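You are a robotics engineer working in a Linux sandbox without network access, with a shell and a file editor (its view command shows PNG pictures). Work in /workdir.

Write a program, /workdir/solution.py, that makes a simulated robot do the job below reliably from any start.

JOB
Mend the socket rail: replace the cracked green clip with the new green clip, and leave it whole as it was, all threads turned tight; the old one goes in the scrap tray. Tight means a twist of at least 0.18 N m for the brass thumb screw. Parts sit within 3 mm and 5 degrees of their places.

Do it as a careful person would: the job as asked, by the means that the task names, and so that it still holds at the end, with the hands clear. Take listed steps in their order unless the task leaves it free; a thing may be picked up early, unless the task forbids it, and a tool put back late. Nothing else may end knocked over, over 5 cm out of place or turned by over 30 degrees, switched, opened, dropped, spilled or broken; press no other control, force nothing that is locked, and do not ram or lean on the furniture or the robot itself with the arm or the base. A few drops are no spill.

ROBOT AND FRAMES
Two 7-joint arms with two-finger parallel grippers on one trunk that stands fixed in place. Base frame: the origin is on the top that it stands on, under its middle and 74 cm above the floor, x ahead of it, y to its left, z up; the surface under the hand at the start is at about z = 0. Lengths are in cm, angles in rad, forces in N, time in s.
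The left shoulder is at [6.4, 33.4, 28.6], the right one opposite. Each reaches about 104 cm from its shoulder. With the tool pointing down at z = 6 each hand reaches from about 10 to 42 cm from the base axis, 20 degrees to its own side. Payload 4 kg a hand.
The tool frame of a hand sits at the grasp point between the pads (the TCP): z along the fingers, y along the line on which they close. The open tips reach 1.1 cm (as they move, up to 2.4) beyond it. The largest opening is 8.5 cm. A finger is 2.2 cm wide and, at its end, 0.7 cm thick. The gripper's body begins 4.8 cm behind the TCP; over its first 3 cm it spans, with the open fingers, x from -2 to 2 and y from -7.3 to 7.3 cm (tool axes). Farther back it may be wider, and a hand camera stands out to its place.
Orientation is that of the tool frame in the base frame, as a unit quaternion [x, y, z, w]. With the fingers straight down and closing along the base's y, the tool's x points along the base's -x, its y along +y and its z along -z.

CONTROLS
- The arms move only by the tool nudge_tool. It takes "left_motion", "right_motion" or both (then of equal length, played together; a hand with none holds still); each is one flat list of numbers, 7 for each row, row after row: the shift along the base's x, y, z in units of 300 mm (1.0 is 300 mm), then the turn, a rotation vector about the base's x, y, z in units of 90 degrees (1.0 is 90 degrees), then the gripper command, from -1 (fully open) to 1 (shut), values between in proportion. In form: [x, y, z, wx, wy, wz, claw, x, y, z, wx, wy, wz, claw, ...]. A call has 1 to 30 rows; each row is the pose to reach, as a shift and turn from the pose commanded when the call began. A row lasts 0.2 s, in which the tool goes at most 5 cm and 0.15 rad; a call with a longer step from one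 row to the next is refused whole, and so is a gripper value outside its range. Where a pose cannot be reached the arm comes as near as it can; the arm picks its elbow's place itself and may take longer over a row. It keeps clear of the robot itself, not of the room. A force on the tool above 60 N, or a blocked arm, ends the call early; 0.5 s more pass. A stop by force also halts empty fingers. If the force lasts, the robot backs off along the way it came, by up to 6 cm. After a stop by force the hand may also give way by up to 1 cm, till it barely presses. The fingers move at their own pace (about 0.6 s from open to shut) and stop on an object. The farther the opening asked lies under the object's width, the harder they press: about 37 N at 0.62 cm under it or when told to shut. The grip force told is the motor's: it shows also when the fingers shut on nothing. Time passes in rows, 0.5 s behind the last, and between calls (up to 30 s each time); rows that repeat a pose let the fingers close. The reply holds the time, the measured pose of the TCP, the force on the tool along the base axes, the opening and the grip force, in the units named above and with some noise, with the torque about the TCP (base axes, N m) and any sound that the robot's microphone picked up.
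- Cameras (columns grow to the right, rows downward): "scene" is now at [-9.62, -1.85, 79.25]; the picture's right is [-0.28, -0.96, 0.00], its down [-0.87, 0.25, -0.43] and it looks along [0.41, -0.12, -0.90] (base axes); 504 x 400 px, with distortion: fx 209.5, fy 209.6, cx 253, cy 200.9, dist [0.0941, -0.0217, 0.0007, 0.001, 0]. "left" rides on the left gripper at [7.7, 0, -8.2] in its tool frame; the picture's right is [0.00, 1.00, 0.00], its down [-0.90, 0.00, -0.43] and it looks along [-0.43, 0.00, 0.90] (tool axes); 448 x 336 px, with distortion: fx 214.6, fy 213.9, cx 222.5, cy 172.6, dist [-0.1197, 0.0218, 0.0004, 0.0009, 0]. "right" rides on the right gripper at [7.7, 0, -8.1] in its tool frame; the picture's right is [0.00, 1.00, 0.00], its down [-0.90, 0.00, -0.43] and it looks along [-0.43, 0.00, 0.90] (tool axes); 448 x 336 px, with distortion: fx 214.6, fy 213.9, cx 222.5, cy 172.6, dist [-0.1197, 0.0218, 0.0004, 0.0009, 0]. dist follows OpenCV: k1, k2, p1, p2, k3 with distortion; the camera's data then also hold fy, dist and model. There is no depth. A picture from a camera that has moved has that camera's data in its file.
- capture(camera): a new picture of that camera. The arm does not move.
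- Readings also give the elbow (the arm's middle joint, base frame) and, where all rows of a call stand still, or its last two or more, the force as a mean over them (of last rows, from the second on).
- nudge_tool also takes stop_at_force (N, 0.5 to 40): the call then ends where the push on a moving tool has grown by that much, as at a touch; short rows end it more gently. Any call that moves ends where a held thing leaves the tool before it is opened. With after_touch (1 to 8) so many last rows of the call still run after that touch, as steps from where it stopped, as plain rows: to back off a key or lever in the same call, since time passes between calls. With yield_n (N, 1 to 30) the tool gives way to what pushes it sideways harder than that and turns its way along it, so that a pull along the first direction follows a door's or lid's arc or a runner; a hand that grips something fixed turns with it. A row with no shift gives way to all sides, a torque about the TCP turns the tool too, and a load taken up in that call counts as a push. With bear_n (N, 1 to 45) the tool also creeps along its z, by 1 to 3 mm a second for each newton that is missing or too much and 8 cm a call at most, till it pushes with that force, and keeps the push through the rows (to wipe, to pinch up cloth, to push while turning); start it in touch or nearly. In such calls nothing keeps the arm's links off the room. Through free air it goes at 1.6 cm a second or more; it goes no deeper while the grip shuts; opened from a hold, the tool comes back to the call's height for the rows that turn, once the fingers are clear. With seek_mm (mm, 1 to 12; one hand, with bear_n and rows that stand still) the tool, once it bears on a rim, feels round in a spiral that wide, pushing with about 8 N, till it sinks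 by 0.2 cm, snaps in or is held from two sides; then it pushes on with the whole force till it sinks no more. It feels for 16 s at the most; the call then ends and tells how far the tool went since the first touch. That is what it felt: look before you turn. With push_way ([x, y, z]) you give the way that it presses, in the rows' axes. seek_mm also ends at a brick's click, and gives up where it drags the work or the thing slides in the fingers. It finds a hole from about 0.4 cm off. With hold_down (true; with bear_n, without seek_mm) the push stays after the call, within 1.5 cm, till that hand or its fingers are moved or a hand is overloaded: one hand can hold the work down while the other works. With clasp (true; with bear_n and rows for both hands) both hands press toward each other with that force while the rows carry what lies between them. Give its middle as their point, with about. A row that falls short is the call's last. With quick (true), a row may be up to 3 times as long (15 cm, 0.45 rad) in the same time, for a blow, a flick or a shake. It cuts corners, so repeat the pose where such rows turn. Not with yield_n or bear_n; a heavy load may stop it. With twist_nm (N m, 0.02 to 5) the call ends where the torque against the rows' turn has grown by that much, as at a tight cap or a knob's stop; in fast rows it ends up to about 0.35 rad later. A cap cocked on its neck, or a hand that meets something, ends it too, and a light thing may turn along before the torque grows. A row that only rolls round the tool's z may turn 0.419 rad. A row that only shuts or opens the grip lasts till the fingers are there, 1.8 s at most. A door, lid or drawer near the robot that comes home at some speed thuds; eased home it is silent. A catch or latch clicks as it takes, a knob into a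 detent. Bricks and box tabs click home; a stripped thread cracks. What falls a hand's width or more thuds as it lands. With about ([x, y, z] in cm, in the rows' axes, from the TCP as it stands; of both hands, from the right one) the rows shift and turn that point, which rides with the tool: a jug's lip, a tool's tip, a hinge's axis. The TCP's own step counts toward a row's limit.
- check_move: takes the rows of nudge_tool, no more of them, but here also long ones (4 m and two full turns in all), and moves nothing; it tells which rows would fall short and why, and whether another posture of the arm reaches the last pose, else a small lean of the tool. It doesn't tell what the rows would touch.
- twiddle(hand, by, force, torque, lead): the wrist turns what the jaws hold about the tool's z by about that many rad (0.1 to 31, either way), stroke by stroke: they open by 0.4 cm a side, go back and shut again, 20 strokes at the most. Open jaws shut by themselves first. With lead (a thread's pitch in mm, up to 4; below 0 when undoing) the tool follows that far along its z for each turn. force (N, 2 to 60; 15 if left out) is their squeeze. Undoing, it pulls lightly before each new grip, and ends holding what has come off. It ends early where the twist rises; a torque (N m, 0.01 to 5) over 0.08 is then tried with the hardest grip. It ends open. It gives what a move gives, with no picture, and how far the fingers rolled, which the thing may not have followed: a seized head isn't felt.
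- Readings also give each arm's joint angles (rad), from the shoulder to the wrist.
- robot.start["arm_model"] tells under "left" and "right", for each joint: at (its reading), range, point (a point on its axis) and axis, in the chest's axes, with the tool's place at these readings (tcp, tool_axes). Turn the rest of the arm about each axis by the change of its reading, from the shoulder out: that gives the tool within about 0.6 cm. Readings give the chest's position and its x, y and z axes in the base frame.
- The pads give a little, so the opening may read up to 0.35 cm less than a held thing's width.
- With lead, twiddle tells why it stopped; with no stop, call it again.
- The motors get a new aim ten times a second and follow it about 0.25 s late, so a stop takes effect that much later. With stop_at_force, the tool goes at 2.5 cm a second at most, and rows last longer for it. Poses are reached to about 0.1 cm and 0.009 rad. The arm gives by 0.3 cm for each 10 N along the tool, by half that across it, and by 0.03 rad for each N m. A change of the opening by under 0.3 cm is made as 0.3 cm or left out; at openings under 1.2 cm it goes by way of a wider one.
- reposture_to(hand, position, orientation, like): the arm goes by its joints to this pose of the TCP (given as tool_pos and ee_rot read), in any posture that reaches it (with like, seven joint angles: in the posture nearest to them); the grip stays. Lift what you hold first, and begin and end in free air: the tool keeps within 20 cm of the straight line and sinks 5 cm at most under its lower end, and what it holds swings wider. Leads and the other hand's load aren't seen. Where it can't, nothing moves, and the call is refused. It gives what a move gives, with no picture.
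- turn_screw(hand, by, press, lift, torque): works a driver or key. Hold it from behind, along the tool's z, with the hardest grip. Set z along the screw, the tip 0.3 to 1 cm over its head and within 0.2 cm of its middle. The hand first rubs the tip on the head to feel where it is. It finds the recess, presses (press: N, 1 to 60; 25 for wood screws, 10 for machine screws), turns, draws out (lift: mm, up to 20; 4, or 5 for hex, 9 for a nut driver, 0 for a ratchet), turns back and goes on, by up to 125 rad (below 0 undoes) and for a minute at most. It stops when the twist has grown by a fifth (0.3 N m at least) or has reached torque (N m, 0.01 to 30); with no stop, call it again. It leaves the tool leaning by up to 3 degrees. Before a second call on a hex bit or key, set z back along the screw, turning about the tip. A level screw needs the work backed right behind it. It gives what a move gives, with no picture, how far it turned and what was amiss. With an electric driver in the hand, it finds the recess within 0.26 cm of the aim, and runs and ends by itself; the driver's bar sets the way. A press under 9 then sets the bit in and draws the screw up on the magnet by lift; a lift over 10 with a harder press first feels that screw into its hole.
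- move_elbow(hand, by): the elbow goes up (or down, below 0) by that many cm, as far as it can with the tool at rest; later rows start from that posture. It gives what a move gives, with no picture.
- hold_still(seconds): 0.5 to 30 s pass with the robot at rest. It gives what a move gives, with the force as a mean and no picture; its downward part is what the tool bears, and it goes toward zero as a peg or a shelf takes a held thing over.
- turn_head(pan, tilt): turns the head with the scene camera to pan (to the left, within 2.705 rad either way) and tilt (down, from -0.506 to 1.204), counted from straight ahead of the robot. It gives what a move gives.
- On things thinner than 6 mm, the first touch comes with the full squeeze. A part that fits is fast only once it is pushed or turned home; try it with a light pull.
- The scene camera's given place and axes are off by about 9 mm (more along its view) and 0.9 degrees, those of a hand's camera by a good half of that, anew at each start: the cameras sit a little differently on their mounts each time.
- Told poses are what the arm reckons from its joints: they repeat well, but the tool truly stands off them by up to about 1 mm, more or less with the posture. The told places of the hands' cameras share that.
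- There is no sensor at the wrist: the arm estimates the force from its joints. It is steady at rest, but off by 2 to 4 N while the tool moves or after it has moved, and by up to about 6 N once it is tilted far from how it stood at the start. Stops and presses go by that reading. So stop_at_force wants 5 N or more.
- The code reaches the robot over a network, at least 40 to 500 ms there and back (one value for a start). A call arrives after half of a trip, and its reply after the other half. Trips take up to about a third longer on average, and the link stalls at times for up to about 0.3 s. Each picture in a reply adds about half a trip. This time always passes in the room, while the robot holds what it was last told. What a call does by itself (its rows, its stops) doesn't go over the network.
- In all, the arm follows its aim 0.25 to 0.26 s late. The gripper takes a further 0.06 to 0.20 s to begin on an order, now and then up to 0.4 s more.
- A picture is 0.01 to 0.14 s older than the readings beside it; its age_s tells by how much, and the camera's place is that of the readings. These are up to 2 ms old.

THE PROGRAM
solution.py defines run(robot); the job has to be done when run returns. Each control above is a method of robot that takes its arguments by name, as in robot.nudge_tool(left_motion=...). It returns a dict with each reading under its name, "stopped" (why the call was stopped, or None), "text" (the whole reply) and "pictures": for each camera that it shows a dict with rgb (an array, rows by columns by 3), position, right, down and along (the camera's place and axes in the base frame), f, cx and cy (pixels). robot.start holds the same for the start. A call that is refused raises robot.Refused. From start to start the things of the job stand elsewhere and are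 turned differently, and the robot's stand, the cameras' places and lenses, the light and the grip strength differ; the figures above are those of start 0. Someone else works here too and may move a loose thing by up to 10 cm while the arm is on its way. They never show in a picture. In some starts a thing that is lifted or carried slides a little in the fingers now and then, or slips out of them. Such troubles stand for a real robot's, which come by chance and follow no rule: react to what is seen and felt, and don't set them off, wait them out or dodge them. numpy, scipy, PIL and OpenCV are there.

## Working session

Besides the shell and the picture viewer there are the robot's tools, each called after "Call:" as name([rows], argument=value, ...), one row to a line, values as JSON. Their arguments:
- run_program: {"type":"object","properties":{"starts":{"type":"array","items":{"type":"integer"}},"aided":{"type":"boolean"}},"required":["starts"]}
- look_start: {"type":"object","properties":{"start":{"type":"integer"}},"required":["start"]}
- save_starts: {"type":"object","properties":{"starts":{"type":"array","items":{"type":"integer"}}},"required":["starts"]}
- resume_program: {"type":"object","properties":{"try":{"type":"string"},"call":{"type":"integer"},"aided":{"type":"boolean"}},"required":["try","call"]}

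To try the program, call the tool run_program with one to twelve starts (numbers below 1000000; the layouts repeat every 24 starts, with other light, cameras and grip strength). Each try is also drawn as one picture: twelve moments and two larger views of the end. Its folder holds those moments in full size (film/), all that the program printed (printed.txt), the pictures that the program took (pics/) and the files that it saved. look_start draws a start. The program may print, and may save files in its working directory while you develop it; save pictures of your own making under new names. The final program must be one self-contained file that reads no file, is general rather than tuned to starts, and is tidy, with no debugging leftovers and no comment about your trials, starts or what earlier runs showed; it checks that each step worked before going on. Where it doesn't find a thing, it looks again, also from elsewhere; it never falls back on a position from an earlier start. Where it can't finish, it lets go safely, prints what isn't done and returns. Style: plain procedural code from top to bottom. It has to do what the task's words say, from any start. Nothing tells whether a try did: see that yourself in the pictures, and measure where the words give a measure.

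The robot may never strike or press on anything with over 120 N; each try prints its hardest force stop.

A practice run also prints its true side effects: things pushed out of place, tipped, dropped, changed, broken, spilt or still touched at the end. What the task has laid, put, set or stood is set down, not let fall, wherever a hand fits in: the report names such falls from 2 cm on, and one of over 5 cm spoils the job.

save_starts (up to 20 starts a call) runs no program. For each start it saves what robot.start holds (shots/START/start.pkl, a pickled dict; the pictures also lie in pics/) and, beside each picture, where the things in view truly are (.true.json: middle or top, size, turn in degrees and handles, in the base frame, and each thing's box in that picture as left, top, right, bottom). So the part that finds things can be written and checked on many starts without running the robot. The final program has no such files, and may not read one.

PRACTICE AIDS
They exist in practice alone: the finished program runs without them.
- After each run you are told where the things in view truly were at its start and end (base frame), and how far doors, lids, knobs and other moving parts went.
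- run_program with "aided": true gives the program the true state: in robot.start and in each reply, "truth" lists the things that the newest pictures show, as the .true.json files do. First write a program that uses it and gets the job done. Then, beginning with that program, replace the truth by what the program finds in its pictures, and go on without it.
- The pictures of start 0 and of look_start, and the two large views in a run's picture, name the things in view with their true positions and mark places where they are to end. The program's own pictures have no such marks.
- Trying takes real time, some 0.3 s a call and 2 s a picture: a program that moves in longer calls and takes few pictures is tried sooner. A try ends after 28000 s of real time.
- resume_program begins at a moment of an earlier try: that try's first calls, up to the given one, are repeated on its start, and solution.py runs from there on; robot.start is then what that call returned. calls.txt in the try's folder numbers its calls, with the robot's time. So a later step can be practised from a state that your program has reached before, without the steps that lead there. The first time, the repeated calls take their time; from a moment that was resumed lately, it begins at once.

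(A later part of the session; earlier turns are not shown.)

```bash
cd /workdir && cat src/a_base.py src/b_*.py
```

```text
"""Mend the socket rail: swap the cracked green clip for the new one and put all the rest back as it was.

Lengths are in cm and angles in rad. A pose is a 4 x 4 matrix, in the base frame unless said otherwise.
A thing's own frame sits at the middle of its foot; the board's x runs along the rail to its open end.
`w` is what the program knows of the world: the last readings, and where each thing is and what carries it.
"""
from itertools import product
from types import SimpleNamespace

import cv2
import numpy as np
from numpy.linalg import inv, norm
from scipy.ndimage import map_coordinates
from scipy.optimize import least_squares
from scipy.sparse.csgraph import dijkstra
from scipy.spatial import ConvexHull
from scipy.spatial.transform import Rotation


# ---------------------------------------------------------------- geometry

def pose(x=0, y=0, z=0, yaw=0, pitch=0, roll=0):
    """A pose, or an array of poses if any argument is an array."""
    values = np.stack(np.broadcast_arrays(x, y, z, yaw, pitch, roll), -1)
    flat = values.reshape(-1, 6)
    poses = np.tile(np.eye(4), (len(flat), 1, 1))
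    poses[:, :3, :3] = Rotation.from_euler('ZYX', flat[:, 3:]).as_matrix()
    poses[:, :3, 3] = flat[:, :3]
    return poses.reshape(values.shape[:-1] + (4, 4))


def apply(place, points):
    return np.asarray(points, float) @ np.swapaxes(place[..., :3, :3], -1, -2) + place[..., None, :3, 3]


def yaw_of(place):
    return np.arctan2(place[1, 0], place[0, 0])


def lean_of(place):
    return np.arccos(np.clip(place[..., 2, 2], -1, 1))


def apart(a, b):
    """The distance and the angle between poses."""
    cosine = (np.sum(a[..., :3, :3] * b[..., :3, :3], (-1, -2)) - 1) / 2
    return norm(a[..., :3, 3] - b[..., :3, 3], axis=-1), np.arccos(np.clip(cosine, -1, 1))


def near(a, b, distance, angle):
    far, turned = apart(a, b)
    return (far < distance) & (turned < angle)


def grid(*axes):
    return np.array(list(product(*axes)), float)


def box(length, width, height, foot=np.eye(4), skin=0.0):
    """A solid: its middle, its half sizes, its corners, and a skin that the robot keeps out of."""
    half = np.array([length, width, height]) / 2
    middle = foot @ pose(z=height / 2)
    return SimpleNamespace(middle=middle, half=half, skin=skin, corners=apply(middle, grid(*[(-1, 1)] * 3) * half))


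def drum(diameter, height, foot=np.eye(4)):
    solid = box(0, 0, height, foot)
    angle, level = grid(np.arange(24) * np.pi / 12, (0, height)).T
    solid.half[:2] = diameter / 2
    solid.corners = apply(foot, np.c_[np.cos(angle) * diameter / 2, np.sin(angle) * diameter / 2, level])
    return solid


def rod(start, end, radius):
    x, y, z = np.subtract(end, start)
    return box(0, 0, norm([x, y, z]), pose(*start, np.arctan2(y, x), np.arctan2(np.hypot(x, y), z)), radius)


# ---------------------------------------------------------------- the things and the robot

BOARD_TOP = 2.2
RAIL_TOP = 0.9
CLIP_TOP = 1.6
HOLE = 8.5
SEATS = {'red': -16.1, 'white': -12.29, 'yellow': -8.48, 'cracked': -4.67, 'orange': -0.86, 'blue': 2.95, 'stop': 7.4}
RETURNS = {'new': SEATS['cracked'], 'orange': SEATS['orange'], 'blue': SEATS['blue']}
SOCKETS = {'red': 1.8, 'white': 1.9, 'yellow': 2.0, 'green': 2.2, 'orange': 2.5, 'blue': 2.7}
CLIPS = ('red', 'white', 'yellow', 'cracked', 'orange', 'blue', 'new')
PARTS = (*CLIPS, 'stop', 'green socket')
TOPS = {'table': 0, 'board': BOARD_TOP, 'tray': 0.4, **dict.fromkeys(CLIPS, CLIP_TOP)}
ENTRY = 9.7  # where a clip stands just clear of the rail's tip
HANGS = {'stop': 0.6, 'green socket': 1.2}  # how far the screw sinks when its stop is lifted; the stud's length
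THREAD = 31  # how far the screw turns in its thread
TIGHT = 0.32  # N m; well over the twist that the job asks for, since the wrist only estimates it
TITLES = {'board': 'board', 'stop': 'end stop', 'screw': 'thumb screw', 'tray': 'scrap tray',
          'green socket': 'green socket', **{name: name + ' clip' for name in CLIPS}}
SCREW_IN_STOP = pose(HOLE - SEATS['stop'])
SHEET = pose(roll=np.radians(64)) @ pose(y=14.85)

# The first solid of a shape is the one that is looked for in pictures; of a socket, that is its dark mouth.
SHAPES = {
    'board': [box(39, 8.4, BOARD_TOP), box(25.1, 2, RAIL_TOP, pose(-5.45, 0, BOARD_TOP)),
              box(1.5, 5, 1.6, pose(-18.75, 0, BOARD_TOP))],
    'hole': [drum(0.66, 0.01)],
    'stop': [box(5, 3.4, CLIP_TOP)],
    'screw': [drum(2.6, 1.6, pose(z=2.8)), drum(1.2, 0.6, pose(z=2.2)), drum(0.6, 2.2)],
    'tray': [box(12.4, 9.4, 0.1, pose(z=2.5), skin=-np.inf)] + [box(13, 0.4, 2.6, pose(y=y), 0.4) for y in (-4.8, 4.8)]
            + [box(0.4, 10, 2.6, pose(x), 0.4) for x in (-6.3, 6.3)],
    'leaflet': [box(42, 29.7, 0.1, SHEET, skin=1.5), box(42, 17, 1, pose(y=8.5), skin=1.5),
                box(30, 8, 18, pose(y=13), skin=1.5)],
    **{name: [box(3.8, 3.4, CLIP_TOP), drum(0.9, 1.2, pose(z=CLIP_TOP))] for name in CLIPS},
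    **{name + ' socket': [drum(size - 0.6, 0.01, pose(z=3.6)), drum(size, 3.6)] for name, size in SOCKETS.items()},
}

HANDS = ('left', 'right')
OTHER = {'left': 'right', 'right': 'left'}
SHOULDER = {'left': np.array([6, 33, 28.57]), 'right': np.array([6, -33, 28.57])}
WRIST_SENSE = {'left': 1, 'right': -1}  # the way the last joint turns about the tool's z
UPPER_ARM, FOREARM, WRIST = 42.08, 31.43, 30.95
WIDE_OPEN = 8.5
SLACK = 1.3  # how much wider than a thing the fingers open
SQUEEZE = 0.9  # how much narrower than a thing they are told to close
DOWN = pose(roll=np.pi)
HOVER = pose(z=-6)  # from a grasp to the pose from which the hand looks before it
HEAD = rod((-16, 0, 74), (-16, 0, 84), 10)
MAST = np.linspace((1.6, 0, 11), (-17, 0, 72), 5)
TRUNK = [drum(9.2, 9), box(19.5, 7, 4, pose(-1.5, 0, 8), skin=0.5)]
TRUNK += [rod(low, high, 2.5) for low, high in zip(MAST, MAST[1:])]
TRUNK += [rod(top * (1, 1, 0), top, 4.8) for top in SHOULDER.values()]
TRUNK += [rod(top - (0, 0, 2), top, 7) for top in SHOULDER.values()]


def where(w, name):
    if name == 'table':
        return np.eye(4)
    if name in HANDS:
        place = pose(*w.told[name + '_tool_pos'])
        place[:3, :3] = Rotation.from_quat(w.told[name + '_ee_rot']).as_matrix()
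        return place
    return where(w, w.on[name]) @ w.at[name]


def note(w, name, place, on=None):
    """Remember where a thing is, and with `on` what carries it from now on."""
    w.on[name] = on or w.on.get(name, 'table')
    w.at[name] = inv(where(w, w.on[name])) @ place


def imagine(w, name, on, at):
    """The world as it would be if a thing were at a pose on a carrier."""
    return SimpleNamespace(**vars(w) | {'on': w.on | {name: on}, 'at': w.at | {name: at}})


def rides(w, name, carrier):
    return name == carrier or (name in w.on and rides(w, w.on[name], carrier))


def riders(w, carrier):
    return [name for name in w.on if rides(w, name, carrier)]


def on_rail(w, along):
    return where(w, 'board') @ pose(along, 0, BOARD_TOP)


def along_rail(w, name):
    return (inv(where(w, 'board')) @ where(w, name))[0, 3]


def engaged(w, name):
    """Whether the rail holds a clip or the end stop, so that it can only slide."""
    return name in (*CLIPS, 'stop') and w.on.get(name) == 'board' and along_rail(w, name) < 7.9


def toppled(w, name):
    return lean_of(where(w, name)) > 0.25


def corners(w, name):
    return apply(where(w, name), np.vstack([solid.corners for solid in SHAPES[name]]))


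def finger_reach(opening):
    """How far the finger tips stand out beyond the TCP."""
    return np.sqrt(5.715 ** 2 - (opening / 2 - 0.71) ** 2) - 3.645


def arm_solids(w, hand):
    tool, elbow = where(w, hand), w.told[hand + '_elbow']
    wrist, palm, camera, left, right, tips = apply(tool, [(0, 0, -WRIST), (0, 0, -8), (6, 0, -13), (0, -4.5, -5),
                                                          (0, 4.5, -5), (0, 0, -3)])
    return [rod(SHOULDER[hand], elbow, 6.5), rod(elbow, wrist, 6), rod(wrist, palm, 4.6), rod(palm, camera, 4.6),
            rod(left, right, 3.5), rod(palm, tips, 5.5)]


# ---------------------------------------------------------------- seeing

# A hue has four channels, each a mix of the logs of R, G and B, less the table's.
# A colour is a range (low, high, softness) in some of them.
RED, YELLOW, LIGHT, WARM = range(4)
CHANNELS = np.array([(1, -1, 0), (0, 1, -1), (1 / 3, 1 / 3, 1 / 3), (1.1, 0.1, -0.9)], np.float32)
COLOURS = {
    'wood': {RED: (0.12, 1, 0.16), YELLOW: (-0.25, 0.34, 0.2), LIGHT: (-3, 0.4, 0.3)},
    'green': {RED: (-2, -0.18, 0.2), YELLOW: (-0.2, 1.5, 0.2), LIGHT: (-3, 1, 0.3)},
    'blue': {RED: (-2, 0.1, 0.2), YELLOW: (-2.5, -0.2, 0.3), LIGHT: (-3, 1, 0.3)},
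    'orange': {RED: (0.25, 2, 0.2), WARM: (0.42, 4, 0.4)},
    'brass': {RED: (-0.2, 0.62, 0.2), YELLOW: (0.4, 3.5, 0.3), LIGHT: (-3, 1, 0.3)},
    'grey': {RED: (-0.2, 0.4, 0.2), WARM: (-1.2, -0.27, 0.25)},
    'black': {RED: (-0.6, 0.4, 0.3), YELLOW: (-0.6, 0.4, 0.3), LIGHT: (-5, -0.85, 0.7)},
    'shade': {LIGHT: (-5, -1.6, 1)},
    'paper': {RED: (-0.1, 0.1, 0.1), YELLOW: (-0.2, -0.02, 0.09), LIGHT: (-0.7, 1.5, 0.3)},
    'steel': {RED: (-0.16, -0.015, 0.05), YELLOW: (-0.28, 0.02, 0.1), LIGHT: (-1.6, 1.5, 0.3)},
}
COLOUR_OF = {'board': 'wood', 'stop': 'grey', 'screw': 'brass', 'tray': 'steel', 'leaflet': 'paper', 'blue': 'blue',
             'orange': 'orange', 'cracked': 'green', 'new': 'green', 'green socket': 'shade', 'hole': 'shade'}

GLARE = 0.25  # pixels by which the bright surroundings eat into a dark thing

# The outline of a wide open finger and its links as the hand's camera sees it, in the tool frame.
FINGER = [[(-0.88, 4.17, -2.83), (-0.87, 4.17, 0.87), (1.06, 4.14, 0.85), (1.04, 5.03, 0.85), (0.72, 5.13, 0.46)],
          [(0.84, 5.53, -0.3), (0.92, 5.47, -2.26)],
          [(1.45, 5.15, -3.06), (1.45, 5.29, -3.17), (1.46, 5.42, -3.44)],
          [(0.98, 5.95, -3.3), (0.96, 6.59, -3.52)],
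          [(1.52, 6.72, -3.67), (1.48, 6.87, -3.71), (1.42, 7.29, -4.07)]]


def new_view(w, camera, picture):
    eye = pose(*picture['position'])
    eye[:3, :3] = Rotation.from_matrix(np.c_[picture['right'], picture['down'], picture['along']]).as_matrix()
    rgb = np.asarray(picture['rgb'], np.float32)
    hue = np.log(cv2.GaussianBlur(rgb, (0, 0), 0.7) + 6) @ CHANNELS.T
    hue -= np.median(hue[hue[..., LIGHT] >= np.median(hue[..., LIGHT])], 0)
    return SimpleNamespace(camera=camera, eye=eye @ w.trim[camera], rgb=rgb, hue=hue,
                           focal=np.array([picture['f'], picture.get('fy', picture['f'])]),
                           centre=np.array([picture['cx'], picture['cy']]), dist=picture.get('dist', [0] * 5))


def capture(w, camera):
    return new_view(w, camera, w.robot.capture(camera=camera)['pictures'][camera])


def project(view, points):
    local = (points - view.eye[:3, 3]) @ view.eye[:3, :3]
    depth = np.maximum(local[..., 2], 0.5 * np.hypot(local[..., 0], local[..., 1]) + 1e-6)
    x, y = local[..., 0] / depth, local[..., 1] / depth
    k1, k2, p1, p2, k3 = view.dist
    r2 = x * x + y * y
    gain = 1 + r2 * (k1 + r2 * (k2 + r2 * k3)) + 2 * (p1 * y + p2 * x)
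    return np.stack([x * gain + p2 * r2, y * gain + p1 * r2], -1) * view.focal + view.centre


def sample(image, pixels, outside=0.0):
    return map_coordinates(image, [pixels[..., 1], pixels[..., 0]], order=1, cval=outside)


def tint(view, colour):
    """For each pixel, from 0 to 1, how much it has that colour."""
    inside = [np.minimum(view.hue[..., channel] - low, high - view.hue[..., channel]) / softness
              for channel, (low, high, softness) in COLOURS[colour].items()]
    glint = colour == 'brass' and view.rgb[..., 0] > 245
    return np.clip(np.min(inside, 0) + 0.5, glint, 1)


def paint(view, clouds, grow=0):
    """The pixels that the convex hulls of these clouds of points cover."""
    mask = np.zeros(view.rgb.shape[:2], np.float32)
    for points in clouds:
        ahead = points[(points - view.eye[:3, 3]) @ view.eye[:3, 2] > 0.5]
        if len(ahead) > 2:
            cv2.fillConvexPoly(mask, cv2.convexHull(np.round(project(view, ahead)).astype(np.int32)), 1)
    return cv2.dilate(mask, np.ones((2 * grow + 1,) * 2))


def clouds_of(name, place):
    return [apply(place, solid.corners) for solid in SHAPES[name]]


def hidden(w, view, name, place=None):
    """The pixels that tell nothing about a thing: the robot, other things, and what it carries if it is at `place`."""
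    solids = TRUNK + [solid for hand in HANDS if hand != view.camera for solid in arm_solids(w, hand)]
    ball = grid(*[(-1, -0.4, 0.4, 1)] * 3)
    ball *= 0.85 / norm(ball, axis=1)[:, None]
    clouds = [(solid.corners[:, None] + solid.skin * ball).reshape(-1, 3) for solid in solids]
    if view.camera in HANDS:
        y = w.told[view.camera + '_gripper_width'] / 2
        z = finger_reach(2 * y)
        pad = np.vstack([grid((-1.1, 1.1), (y, y + 0.8), (z, z - 5)), grid((-0.7, 0.7), [y + 1.4], (z - 1, z - 5))])
        links = np.vstack([grid((-1.9, 1.9), (y - 0.1, y + 3), [z - 4.2]), grid((-1.9, 1.9), (0.6, 7), [-7.5])])
        palm = grid((-2.8, 2.8), (0, 4), (-5.2, -7.5))
        clouds += [apply(where(w, view.camera), part * (1, side, 1))
                   for part in (pad, links, palm) for side in (-1, 1)]
    for other in set(w.on) - {'board', 'hole'}:
        if rides(w, name, other) or (name, other) == ('cracked', 'tray'):
            continue
        if not rides(w, other, name):
            clouds += clouds_of(other, where(w, other))
        elif place is not None:
            clouds += clouds_of(other, place @ inv(where(w, name)) @ where(w, other))
    return paint(view, clouds, grow=3)


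def spot(w, view, name, around, spread):
    """Coarse search: the pose within `spread` of `around` at which a thing best covers its colour, or None."""
    solid = SHAPES[name][0]
    margin = np.clip(solid.half[1] / 3, 0.7, 1.0)
    ring = grid(*[np.linspace(-1, 1, 9)] * 2, [0])
    ring = ring[abs(ring).max(1) == 1]
    colour = cv2.morphologyEx(tint(view, COLOUR_OF[name]), cv2.MORPH_CLOSE, np.ones((5, 5)))
    evidence = (colour - 0.5) * (1 - hidden(w, view, name))

    def along_ring(size):
        return sample(evidence, project(view, apply(places @ solid.middle, ring * size)))

    steps = np.arange(-spread, spread, 1.5 * margin)
    seeds = grid(steps, steps)
    seeds = seeds[norm(seeds, axis=1) < spread] + around[:2, 3]
    places = pose(*seeds.T, around[2, 3])
    filled = np.maximum(along_ring(0.6 * solid.half[1]), 0).mean(1)
    order = np.argsort(along_ring(1.4 * solid.half[0]).mean(1) / 2 - filled)
    seeds = seeds[order[filled[order] > 0.12][:1500]]
    if len(seeds) == 0:
        return None
    turn = 1.5 * margin / solid.half[0]
    yaws = yaw_of(around) + np.arange(-np.pi / 2, np.pi / 2, turn)
    guesses = np.c_[np.repeat(seeds, len(yaws), 0), np.tile(yaws, len(seeds))]
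    for scale in (0.7, 0.5, 0.3, 0.15, 0):
        places = pose(guesses[:, 0], guesses[:, 1], around[2, 3], guesses[:, 2])
        score = np.mean(along_ring(solid.half - margin) - along_ring(solid.half + margin), 1)
        best = np.argsort(-score)[:12]
        guesses = (guesses[best, None] + grid(*[(-1, 0, 1)] * 3) * scale * (margin, margin, turn)).reshape(-1, 3)
    return places[best[0]] if score[best[0]] > 0.27 else None


def trace(line, step):
    """Points along a polyline, each with a second point just ahead of it."""
    run = np.r_[0, np.cumsum(norm(np.diff(line, axis=0), axis=1))]
    at = np.arange(step / 2, run[-1] - 0.02, step)[:, None] + (0, 0.01)
    return np.stack([np.interp(at, run, axis) for axis in np.transpose(line)], -1)


def outline(w, view, name, place):
    """The silhouette of a thing at a pose, anticlockwise in the picture, in the thing's own frame."""
    solid = SHAPES[name][0]
    rays = apply(place, solid.corners) - view.eye[:3, 3]
    ring = ConvexHull(rays[:, :2] / -rays[:, 2:]).vertices
    points = trace(solid.corners[np.r_[ring, ring[0]]], 0.07 * np.sqrt(solid.half[0]))
    if name in CLIPS and engaged(w, name):
        points[(abs(points[:, 0, 1]) < 1) & (points[:, 0, 2] < RAIL_TOP), :, 2] = RAIL_TOP
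    if name == 'board':  # its short ends count fourfold, since they alone tell where it is lengthwise
        points = np.repeat(points, 1 + 3 * np.isclose(abs(points[:, 0, 0]), solid.half[0]), 0)
    return points


def edges(view, colour, blind, points, radius):
    """Where the colour ends, within `radius` pixels of each traced point: pixels, normals, in view, found."""
    pixels = project(view, points)
    along = pixels[:, 1] - pixels[:, 0]
    normals = np.c_[-along[:, 1], along[:, 0]] / (norm(along, axis=1)[:, None] + 1e-9)
    steps = np.arange(-radius - 3, radius + 3.01, 0.25)
    strips = pixels[:, :1] + normals[:, None] * steps[:, None]
    share = sample(colour, strips)
    rgb = np.stack([sample(view.rgb[..., k], strips) for k in range(3)], -1)
    covered = sample(blind, strips, 1) > 0
    fall = (share[:, :-20] - share[:, 20:]) * ~covered[:, 10:-10]
    slope = norm(rgb[:, 14:-6] - rgb[:, 6:-14], axis=2)
    peak = np.argmax(fall ** 5 * slope, 1)
    window = abs(np.arange(fall.shape[1]) - peak[:, None]) <= 8
    peak = np.argmax(slope * window, 1)
    weight = slope ** 4 * (abs(np.arange(fall.shape[1]) - peak[:, None]) <= 4) + 1e-9
    offset = weight @ steps[10:-10] / weight.sum(1) + GLARE
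    found = np.max(fall * window, 1) > 0.3
    return pixels[:, 0] + normals * offset[:, None], normals, ~covered[:, len(steps) // 2], found


def align(view, colour, blind, trace_at, guess, axes, doubt, radii):
    """Fit an outline to the picture. `doubt` is how far the pose may be off, as pose() values in `axes`.

    Gives the pose, and the share of the outline in view that lies on an edge.
    """
    free = np.flatnonzero(doubt)
    scales = np.diag(doubt)[free]
    relative = inv(axes) @ guess
    shift = np.zeros(len(free))

    def placed(values):
        return axes @ pose(*(values @ scales)) @ relative

    def misfit(values):
        return np.sum((project(view, apply(placed(values), points[:, 0])) - pixels) * normals, 1)

    for radius in radii:
        points = trace_at(placed(shift))
        pixels, normals, shown, found = edges(view, colour, blind, apply(placed(shift), points), radius)
        shift = least_squares(lambda values: np.r_[misfit(values)[found & shown], np.tile(values, 9) * 0.2], shift,
                              loss='cauchy', f_scale=radius / 3, max_nfev=12).x
    matched = found & shown & (abs(misfit(shift)) < 1.5)
    return placed(shift), matched.sum() / max(shown.sum(), 20, len(shown) / 5)


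def fit(w, view, name, guess, doubt=0.5):
    """Fine search: the pose of a resting thing near `guess`, and from 0 to 1 how well the picture bears it out."""
    half, blind = SHAPES[name][0].half, hidden(w, view, name, guess)
    freedom = np.array((1, 0.3, 0, 0, 0, 0) if engaged(w, name) else (1, 1, 0, 0.5 / half[0], 0, 0))
    if name == 'board':  # it may shift lengthwise only if a short end is in view, and not at a grazing angle
        rim = outline(w, view, name, guess)[:, 0]
        ends = apply(guess, rim[np.isclose(abs(rim[:, 0]), half[0])] * (1.02, 1, 1))
        sight = view.eye[:3, 3] - ends
        ends = ends[sight[:, 2] > 0.5 * abs(sight @ guess[:3, 0])]
        freedom[0] = np.sum(sample(blind, project(view, ends), 1) == 0) > 16
    first = np.clip(round(1.5 * doubt * view.focal[0] / norm(guess[:3, 3] - view.eye[:3, 3])), 4, 30)
    return align(view, tint(view, COLOUR_OF[name]), blind, lambda at: outline(w, view, name, at), guess,
                 pose(*guess[:3, 3], yaw_of(guess)), doubt * freedom, (first, first // 2 + 1, 3, 2))


def patches(solid, faces=(-1, 0, 1)):
    """Points spread evenly over a solid's bottom (-1), sides (0) and top (1), and their normals."""
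    hull = ConvexHull(solid.corners)
    a, b, c = solid.corners[hull.simplices.T]
    areas = norm(np.cross(b - a, c - a), axis=1) / 2 * np.isin(hull.equations[:, 2].round(), faces)
    run = np.arange(0.05, areas.sum(), 0.1)
    k = np.searchsorted(areas.cumsum(), run)
    out, across = np.sqrt((areas.cumsum()[k] - run) / areas[k]), np.arange(len(k)) * 0.618 % 1
    return a[k] + out[:, None] * (b[k] - a[k] + across[:, None] * (c[k] - b[k])), hull.equations[k, :3]


def markings(name):
    """The coloured surfaces by which a part is known however it lies: colour, points, normals."""
    if name == 'green socket':
        return [('green', *patches(drum(2.2, 1.2, pose(z=1.4)), [0])), ('shade', *patches(SHAPES[name][0], [1]))]
    head = [('brass', *patches(drum(2.6, 1.6, SCREW_IN_STOP @ pose(z=2.6))))] if name == 'stop' else []
    return [(COLOUR_OF[name], *patches(solid)) for solid in SHAPES[name]] + head


def sunk(w, name, places):
    """How deep a part would be inside the table or the board at each of these poses."""
    points = np.concatenate(clouds_of(name, inv(where(w, 'board')) @ places), -2)
    in_board = np.min(SHAPES['board'][0].half * (1, 1, 2) - abs(points), -1)
    return np.maximum(in_board, -points[..., 2]).max(-1, initial=0)


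def lie_of(w, views, name):
    """The pose, turned any way at all, at which a part best covers its colours in several views, and how well."""
    marks, chance = markings(name), np.random.default_rng(0)
    shown = [1 - hidden(w, view, name) for view in views]
    layers = [(view, (tint(view, colour) - 0.55) * mask, points, normals)
              for colour, points, normals in marks for view, mask in zip(views, shown)]
    middle = pose(*marks[0][1].mean(0))

    def cover(middles):
        places, total = middles @ inv(middle), 0
        for view, evidence, points, normals in layers:
            sight = (inv(middles) @ view.eye)[..., :3, 3]
            facing = np.maximum(sight @ normals.T, 0) / norm(sight, axis=-1, keepdims=True)
            total += np.sum(facing * sample(evidence, project(view, apply(places, points))), -1)
        return total / sum(len(points) for _, _, points, _ in layers) - 0.03 * sunk(w, name, places) ** 2

    steps = np.arange(-25, 25, 0.5)
    seeds = grid(steps, steps, np.arange(1, 6, 0.5)) + where(w, name)[:3, 3] * (1, 1, 0)
    votes = sum(sample(cv2.blur(evidence.clip(0), (17, 17)).clip(0) ** 0.5, project(view, seeds))
                for view, evidence, _, _ in layers[:len(views)])
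    guesses = pose(*seeds[np.argsort(-votes)[:100].repeat(30)].T, *chance.uniform(-np.pi, np.pi, (3, 3000)))
    guesses = guesses[np.argsort(-cover(guesses))[:40]]
    for scale in np.geomspace(0.5, 0.03, 30):
        tries = guesses[:, None] @ pose(*chance.normal(size=(6, 40, 12)) * scale * np.linspace(0, 1, 12))
        guesses = tries[np.arange(40), cover(tries).argmax(1)]
    scores = cover(guesses)
    return guesses[scores.argmax()] @ inv(middle), scores.max()


def calibrate(w, hand, views):
    """Find how a hand's camera really sits from the outline of the open fingers, which all its views share."""
    view = SimpleNamespace(**vars(views[-1]))
    view.rgb = np.mean([each.rgb for each in views], 0)
    view.hue = np.mean([each.hue for each in views], 0)
    lines = [np.array(line)[::-side] * (1, side, 1) for line in FINGER for side in (1, -1)]
    points = np.vstack([trace(line, 0.04)[2:-2] for line in lines])
    tool, black = where(w, hand), tint(view, 'black')
    seen, support = align(view, black, 0 * black, lambda at: points, tool, view.eye,
                          (0.4, 0.4, 0.6, 0.01, 0.01, 0.01), (24, 18, 12, 8, 4, 2, 2))
    if support > 0.85:
        w.trim[hand] = inv(view.eye) @ tool @ inv(seen) @ view.eye
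    return support > 0.85
```

```bash
cd /workdir && cat src/c_*.py
```

```text
# ---------------------------------------------------------------- moving

def to_arm(hand, tools):
    """Tool poses as their arm sees them: the wrist's bearing and distance, the TCP's height, pitch, lean and roll."""
    x, y, _ = (tools[:, :3, 3] - WRIST * tools[:, :3, 2] - SHOULDER[hand]).T
    angles = Rotation.from_matrix((pose(yaw=-np.arctan2(y, x)) @ tools @ DOWN)[:, :3, :3]).as_euler('YXZ')
    return np.c_[np.arctan2(y, x), np.hypot(x, y), tools[:, 2, 3], angles]


def from_arm(hand, values):
    tools = pose(z=values[:, 2], yaw=values[:, 0])
    wrist = SHOULDER[hand][:2] + values[:, 1:2] * tools[:, :2, 0]
    tools[:, :3, :3] = tools[:, :3, :3] @ Rotation.from_euler('YXZ', values[:, 3:]).as_matrix() @ DOWN[:3, :3]
    tools[:, :2, 3] = wrist + WRIST * tools[:, :2, 2]
    return tools


def stretch(hand, tools):
    return norm(tools[:, :3, 3] - WRIST * tools[:, :3, 2] - SHOULDER[hand], axis=1)


def elbow_for(hand, tools):
    """Where the elbow is at these tool poses when it stands as high as it can."""
    x, y, z = (tools[:, :3, 3] - WRIST * tools[:, :3, 2] - SHOULDER[hand]).T
    span = stretch(hand, tools)
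    rise = np.arccos(np.clip((UPPER_ARM ** 2 + span ** 2 - FOREARM ** 2) / (2 * UPPER_ARM * span), -1, 1))
    return SHOULDER[hand] + UPPER_ARM * pose(yaw=np.arctan2(y, x), pitch=-rise - np.arcsin(z / span))[:, :3, 0]


def way_to(w, hand, tools):
    """How much work it is to get the hand to these poses, the other hand's making way included."""
    change = to_arm(hand, tools) - to_arm(hand, where(w, hand)[None])
    return abs(change) @ (0.2, 0.005, 0.005, 0.2, 0.2, 0.2) + (0 if w.parked[OTHER[hand]] else 0.7)


def room_around(w, points, fixed, ignore=None):
    """The distance from points to the nearest of the fixed solids and the things, save what `ignore` carries."""
    solids = [(solid.middle, solid) for solid in fixed]
    for name in w.on:
        if not rides(w, name, ignore):
            place = where(w, name)
            solids += [(place @ solid.middle, solid) for solid in SHAPES[name]]
    flat = np.ascontiguousarray(points.reshape(-1, 3).T)
    room = np.full(flat.shape[1], np.inf)
    for middle, solid in solids:
        beyond = np.maximum(abs(middle[:3, :3].T @ (flat - middle[:3, 3:])) - solid.half[:, None], 0)
        room = np.minimum(room, np.sqrt((beyond * beyond).sum(0)) - solid.skin)
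    return room.reshape(points.shape[:-1])


def hand_balls(opening):
    """The hand as balls in the tool frame: x, y, z, radius."""
    y, z = opening / 2, finger_reach(opening)
    side = np.array([(0.8, y + 0.35, z - 0.3, 0.35), (-0.8, y + 0.35, z - 0.3, 0.35), (0, y + 0.7, z - 1.6, 0.8),
                     (0, y + 0.7, z - 3, 0.9), (1.2, y + 0.6, z - 4.7, 0.9), (-1.2, y + 0.6, z - 4.7, 0.9),
                     (0, y + 2, z - 5.6, 1.4), (0, 5.2, -8, 1.8), (5.5, 2.5, -17, 3)])
    middle = [(0, 0, -10.5, 4.3), (0, 0, -15, 4.6), (0, 0, -20, 4.6), (0, 0, -25, 4.8), (7.7, 0, -9.5, 2.5),
              (6, 0, -12.5, 2.5)]
    return np.vstack([side, side * (1, -1, 1, 1), middle])


def load_balls(w, hand):
    """What the hand holds, as balls in the tool frame."""
    lattice = grid((-1, 0, 1), (-1, 0, 1), (-1, 1))
    points = [point for name in riders(w, hand) for solid in SHAPES[name]
              for point in apply(inv(where(w, hand)) @ where(w, name) @ solid.middle, lattice * solid.half)]
    return np.c_[np.reshape(points, (-1, 3)), np.zeros(len(points))]


def clearance(w, hand, tools, balls, ignore=None, alone=False):
    """For each tool pose, the room round the arm and the hand's balls; below 0 where it collides or can't reach."""
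    shoulder, span = SHOULDER[hand], stretch(hand, tools)
    bearing, _, _, _, lean, roll = to_arm(hand, tools).T
    wrist, elbow = tools[:, :3, 3] - WRIST * tools[:, :3, 2], elbow_for(hand, tools)
    elbow_ahead = np.sum((elbow - shoulder) * pose(yaw=bearing)[:, :3, 0], 1)
    result = np.min([3 * (span - 24.6), 3 * (72.9 - span), 30 * (2.85 - abs(bearing)), elbow_ahead - 1,
                     30 * (2.85 - abs(roll) - abs(lean)), np.sum((wrist - elbow) * tools[:, :3, 2], 1) + 12], 0)
    able = result > -8
    wrist, elbow, along = wrist[able, None], elbow[able, None], np.linspace(0, 1, 6)[:, None]
    points = np.concatenate([apply(tools[able], balls[:, :3]), wrist + along * (elbow - wrist),
                             elbow + along[1:4] * (shoulder - elbow)], 1)
    radii = np.r_[balls[:, 3], [6] * 9]
    fixed = TRUNK + [HEAD] + ([] if alone else arm_solids(w, OTHER[hand]))
    room = np.min([room_around(w, points, fixed, ignore or hand),
                   points[..., 2], (w.wall_offsets - points[..., :2] @ w.wall_normals.T).min(2)], 0)
    result[able] = np.minimum(result[able], (room - radii).min(1))
    return result


def follow(w, hand, tools, opening=None, **options):
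    """Send the tool through poses, one a row. False if the arm was stopped or fell short."""
    if opening is not None:
        w.jaws[hand] = opening
    for first in range(0, len(tools), 20):
        start, part = where(w, hand), np.asarray(tools)[first:first + 20]
        turns = Rotation.from_matrix(part[:, :3, :3] @ start[:3, :3].T).as_rotvec()
        rows = np.c_[(part[:, :3, 3] - start[:3, 3]) / 30, turns / (np.pi / 2),
                     np.full(len(part), 1 - 2 * w.jaws[hand] / WIDE_OPEN)]
        w.told = w.robot.nudge_tool(**{hand + '_motion': np.vstack([rows, rows[-1]]).ravel().tolist()}, **options)
        if w.told['stopped'] or not near(where(w, hand), part[-1], 0.6, 0.05):
            return False
    return True


def line(start, goal, step):
    distance, angle = apart(start, goal)
    share = np.linspace(0, 1, int(max(distance / step, angle / 0.12)) + 2)[1:, None]
    turn = Rotation.from_matrix(goal[:3, :3] @ start[:3, :3].T).as_rotvec()
    tools = pose(*(start[:3, 3] + share * (goal[:3, 3] - start[:3, 3])).T)
    tools[:, :3, :3] = Rotation.from_rotvec(share * turn).as_matrix() @ start[:3, :3]
    return tools


def glide(w, hand, goal, step=2.0, **options):
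    return follow(w, hand, line(where(w, hand), goal, step), **options)


def set_jaws(w, hand, opening):
    if opening != w.jaws[hand]:
        follow(w, hand, [where(w, hand)] * 3, opening)


def raise_elbow(w, hand):
    """The elbow swings out as the tool rolls; bring it back up to where the ways are planned for."""
    sag = elbow_for(hand, where(w, hand)[None])[0] - w.told[hand + '_elbow']
    if norm(sag) > 8:
        w.told = w.robot.move_elbow(hand=hand, by=min(sag[2], 40))


def sweep(hand, keys, step):
    """Tool poses along the legs between key poses, which are given as the arm sees them, with a halt at each."""
    legs = [keys[:1]]
    for a, b in zip(keys, keys[1:]):
        rough = from_arm(hand, np.linspace(a, b, 6))
        distance, angle = apart(rough[1:], rough[:-1])
        count = 5 * max(distance.max() / step, angle.max() / min(0.13, 0.08 * step))
        if count > 0.02:
            legs += [np.linspace(a, b, int(count) + 2)[1:], [b]]
    return from_arm(hand, np.vstack(legs + [keys[-1]]))


def route(w, hand, start, goal, opening):
    """Key poses of a short and low free way from start to goal, or None. Legs are checked only as they are needed."""
    ends = np.array([start, goal])
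    a, b = to_arm(hand, ends)
    balls = np.vstack([hand_balls(opening), load_balls(w, hand)])
    margin, height_cost = (1.0, 0.3) if riders(w, hand) else (1.5, 0.01)
    room = clearance(w, hand, ends, balls)
    if room[1] < -0.1:
        return None

    def free(tools):
        gone = norm(tools[:, None, :2, 3] - ends[:, :2, 3], axis=2)
        wanted = (np.minimum(room / 2, room - 0.05) + gone * margin / 8).min(1)
        return clearance(w, hand, tools, balls) >= np.minimum(wanted, margin)

    chance = np.random.default_rng(0)
    keys = a + chance.random((500, 6)) * (b - a) + chance.normal(size=(500, 6)) * (0.25, 9, 0, 0.15, 0.1, 0.6)
    keys = np.r_[[a, b] * 11, keys * (1, 1, 0, 1, 1, 1)]
    lifts = np.resize(np.repeat((0, 1.2, 2.4, 4, 6, 8, 11, 15, 20, 26, 34), 2), len(keys))
    keys[:, 2] = np.maximum(keys[:, 2], min(a[2], b[2]) + lifts)
    keys = keys[free(from_arm(hand, keys)) & (keys[:, 1] > 15) & (abs(keys[:, 5]) < np.pi)]
    heights = keys[:, 2] - keys[:, 2].min()
    costs = norm((keys[:, None] - keys) * (40, 1, 1, 30, 30, 10), axis=2)
    costs = 5 + costs * (1 + height_cost * np.maximum(heights[:, None], heights))
    for _ in range(700):
        towards_goal = dijkstra(costs.T.copy(), indices=1, return_predecessors=True)[1]
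        path = [0]
        while towards_goal[path[-1]] >= 0:
            path.append(towards_goal[path[-1]])
        blocked = [leg for leg in zip(path, path[1:]) if not free(sweep(hand, keys[[*leg]], 1.2)).all()]
        if not blocked:
            return keys[path] if len(path) > 1 else None
        for leg in blocked:
            costs[leg] = np.inf
            costs[[*leg]] += 1
    return None


def travel(w, hand, goal, opening=None):
    """Take the hand, and what it holds, round everything to a pose. False if it didn't get there."""
    opening = opening or w.jaws[hand]
    if opening < w.jaws[hand] and where(w, hand)[2, 3] > 12:
        set_jaws(w, hand, opening)
    keys = route(w, hand, where(w, hand), goal, w.told[hand + '_gripper_width'])
    w.parked[hand] = False
    if keys is None:
        return False
    tools = sweep(hand, keys, 2.0 if riders(w, hand) else 4.0)
    for part in np.array_split(tools, len(tools) // 9 + 1):
        if not follow(w, hand, part):
            return False
        raise_elbow(w, hand)
    set_jaws(w, hand, opening)
    return True


def park(w, hand):
    """Take a hand as far out of the other's way as the room allows."""
    if w.parked[hand]:
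        return
    tools = from_arm(hand, grid(np.arange(-1.5, 1.6, 0.25), (26, 36), (16, 32), [0], [0], [0]))
    work = np.vstack([corners(w, name)[:, :2] for name in ('board', 'tray', 'new') if name in w.on])
    swept = np.linspace(work, SHOULDER[OTHER[hand]][:2], 8).reshape(-1, 2)
    away = norm(tools[:, None, :2, 3] - swept, axis=2).min(1)
    room = clearance(w, hand, tools, hand_balls(WIDE_OPEN))
    merit = np.minimum(away, 32) / 4 + np.minimum(room, 3) / 4 - way_to(w, hand, tools)
    if not any(room[k] > 0.6 and travel(w, hand, tools[k]) for k in np.argsort(-merit)):
        raise RuntimeError(f'the {hand} hand finds no way to a resting place')
    w.parked[hand] = True


def visit(w, point, distance, hands=HANDS, skip=0, shun=()):
    """Bring a hand's camera over a point on the table, far from the shunned viewpoints. Gives the hand, or None."""
    yaw, pitch = grid(np.arange(12) * np.pi / 6, (-0.5, -0.25, 0, 0.25, 0.5, 0.75)).T
    tools = pose(*point[:2], 2, yaw, -pitch) @ DOWN @ pose(z=-distance)
    eyes = apply(tools, [(7.7, 0, -8.2)])
    sight = eyes + np.linspace(0, 0.85, 12)[:, None] * ((*point[:2], 2) - eyes)
    open_sight = np.minimum(room_around(w, sight, TRUNK).min(1), 3)
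    novelty = np.min([norm(eyes[:, 0] - viewpoint, axis=1) for viewpoint in shun], 0, initial=25) / 2
    options = []
    for hand in hands:
        room = np.clip(clearance(w, hand, tools, hand_balls(WIDE_OPEN), alone=True) - 0.6, 0, 4)
        cramped = np.maximum(32 - stretch(hand, tools), 0) / 8
        cost = way_to(w, hand, tools) + abs(pitch - 0.25) + cramped - open_sight - novelty - room / 2
        options += [(cost[k], hand, k) for k in np.flatnonzero(room)]
    for _, hand, k in sorted(options)[skip:skip + 4]:
        park(w, OTHER[hand])
        if travel(w, hand, tools[k], WIDE_OPEN):
            return hand
    return None
```

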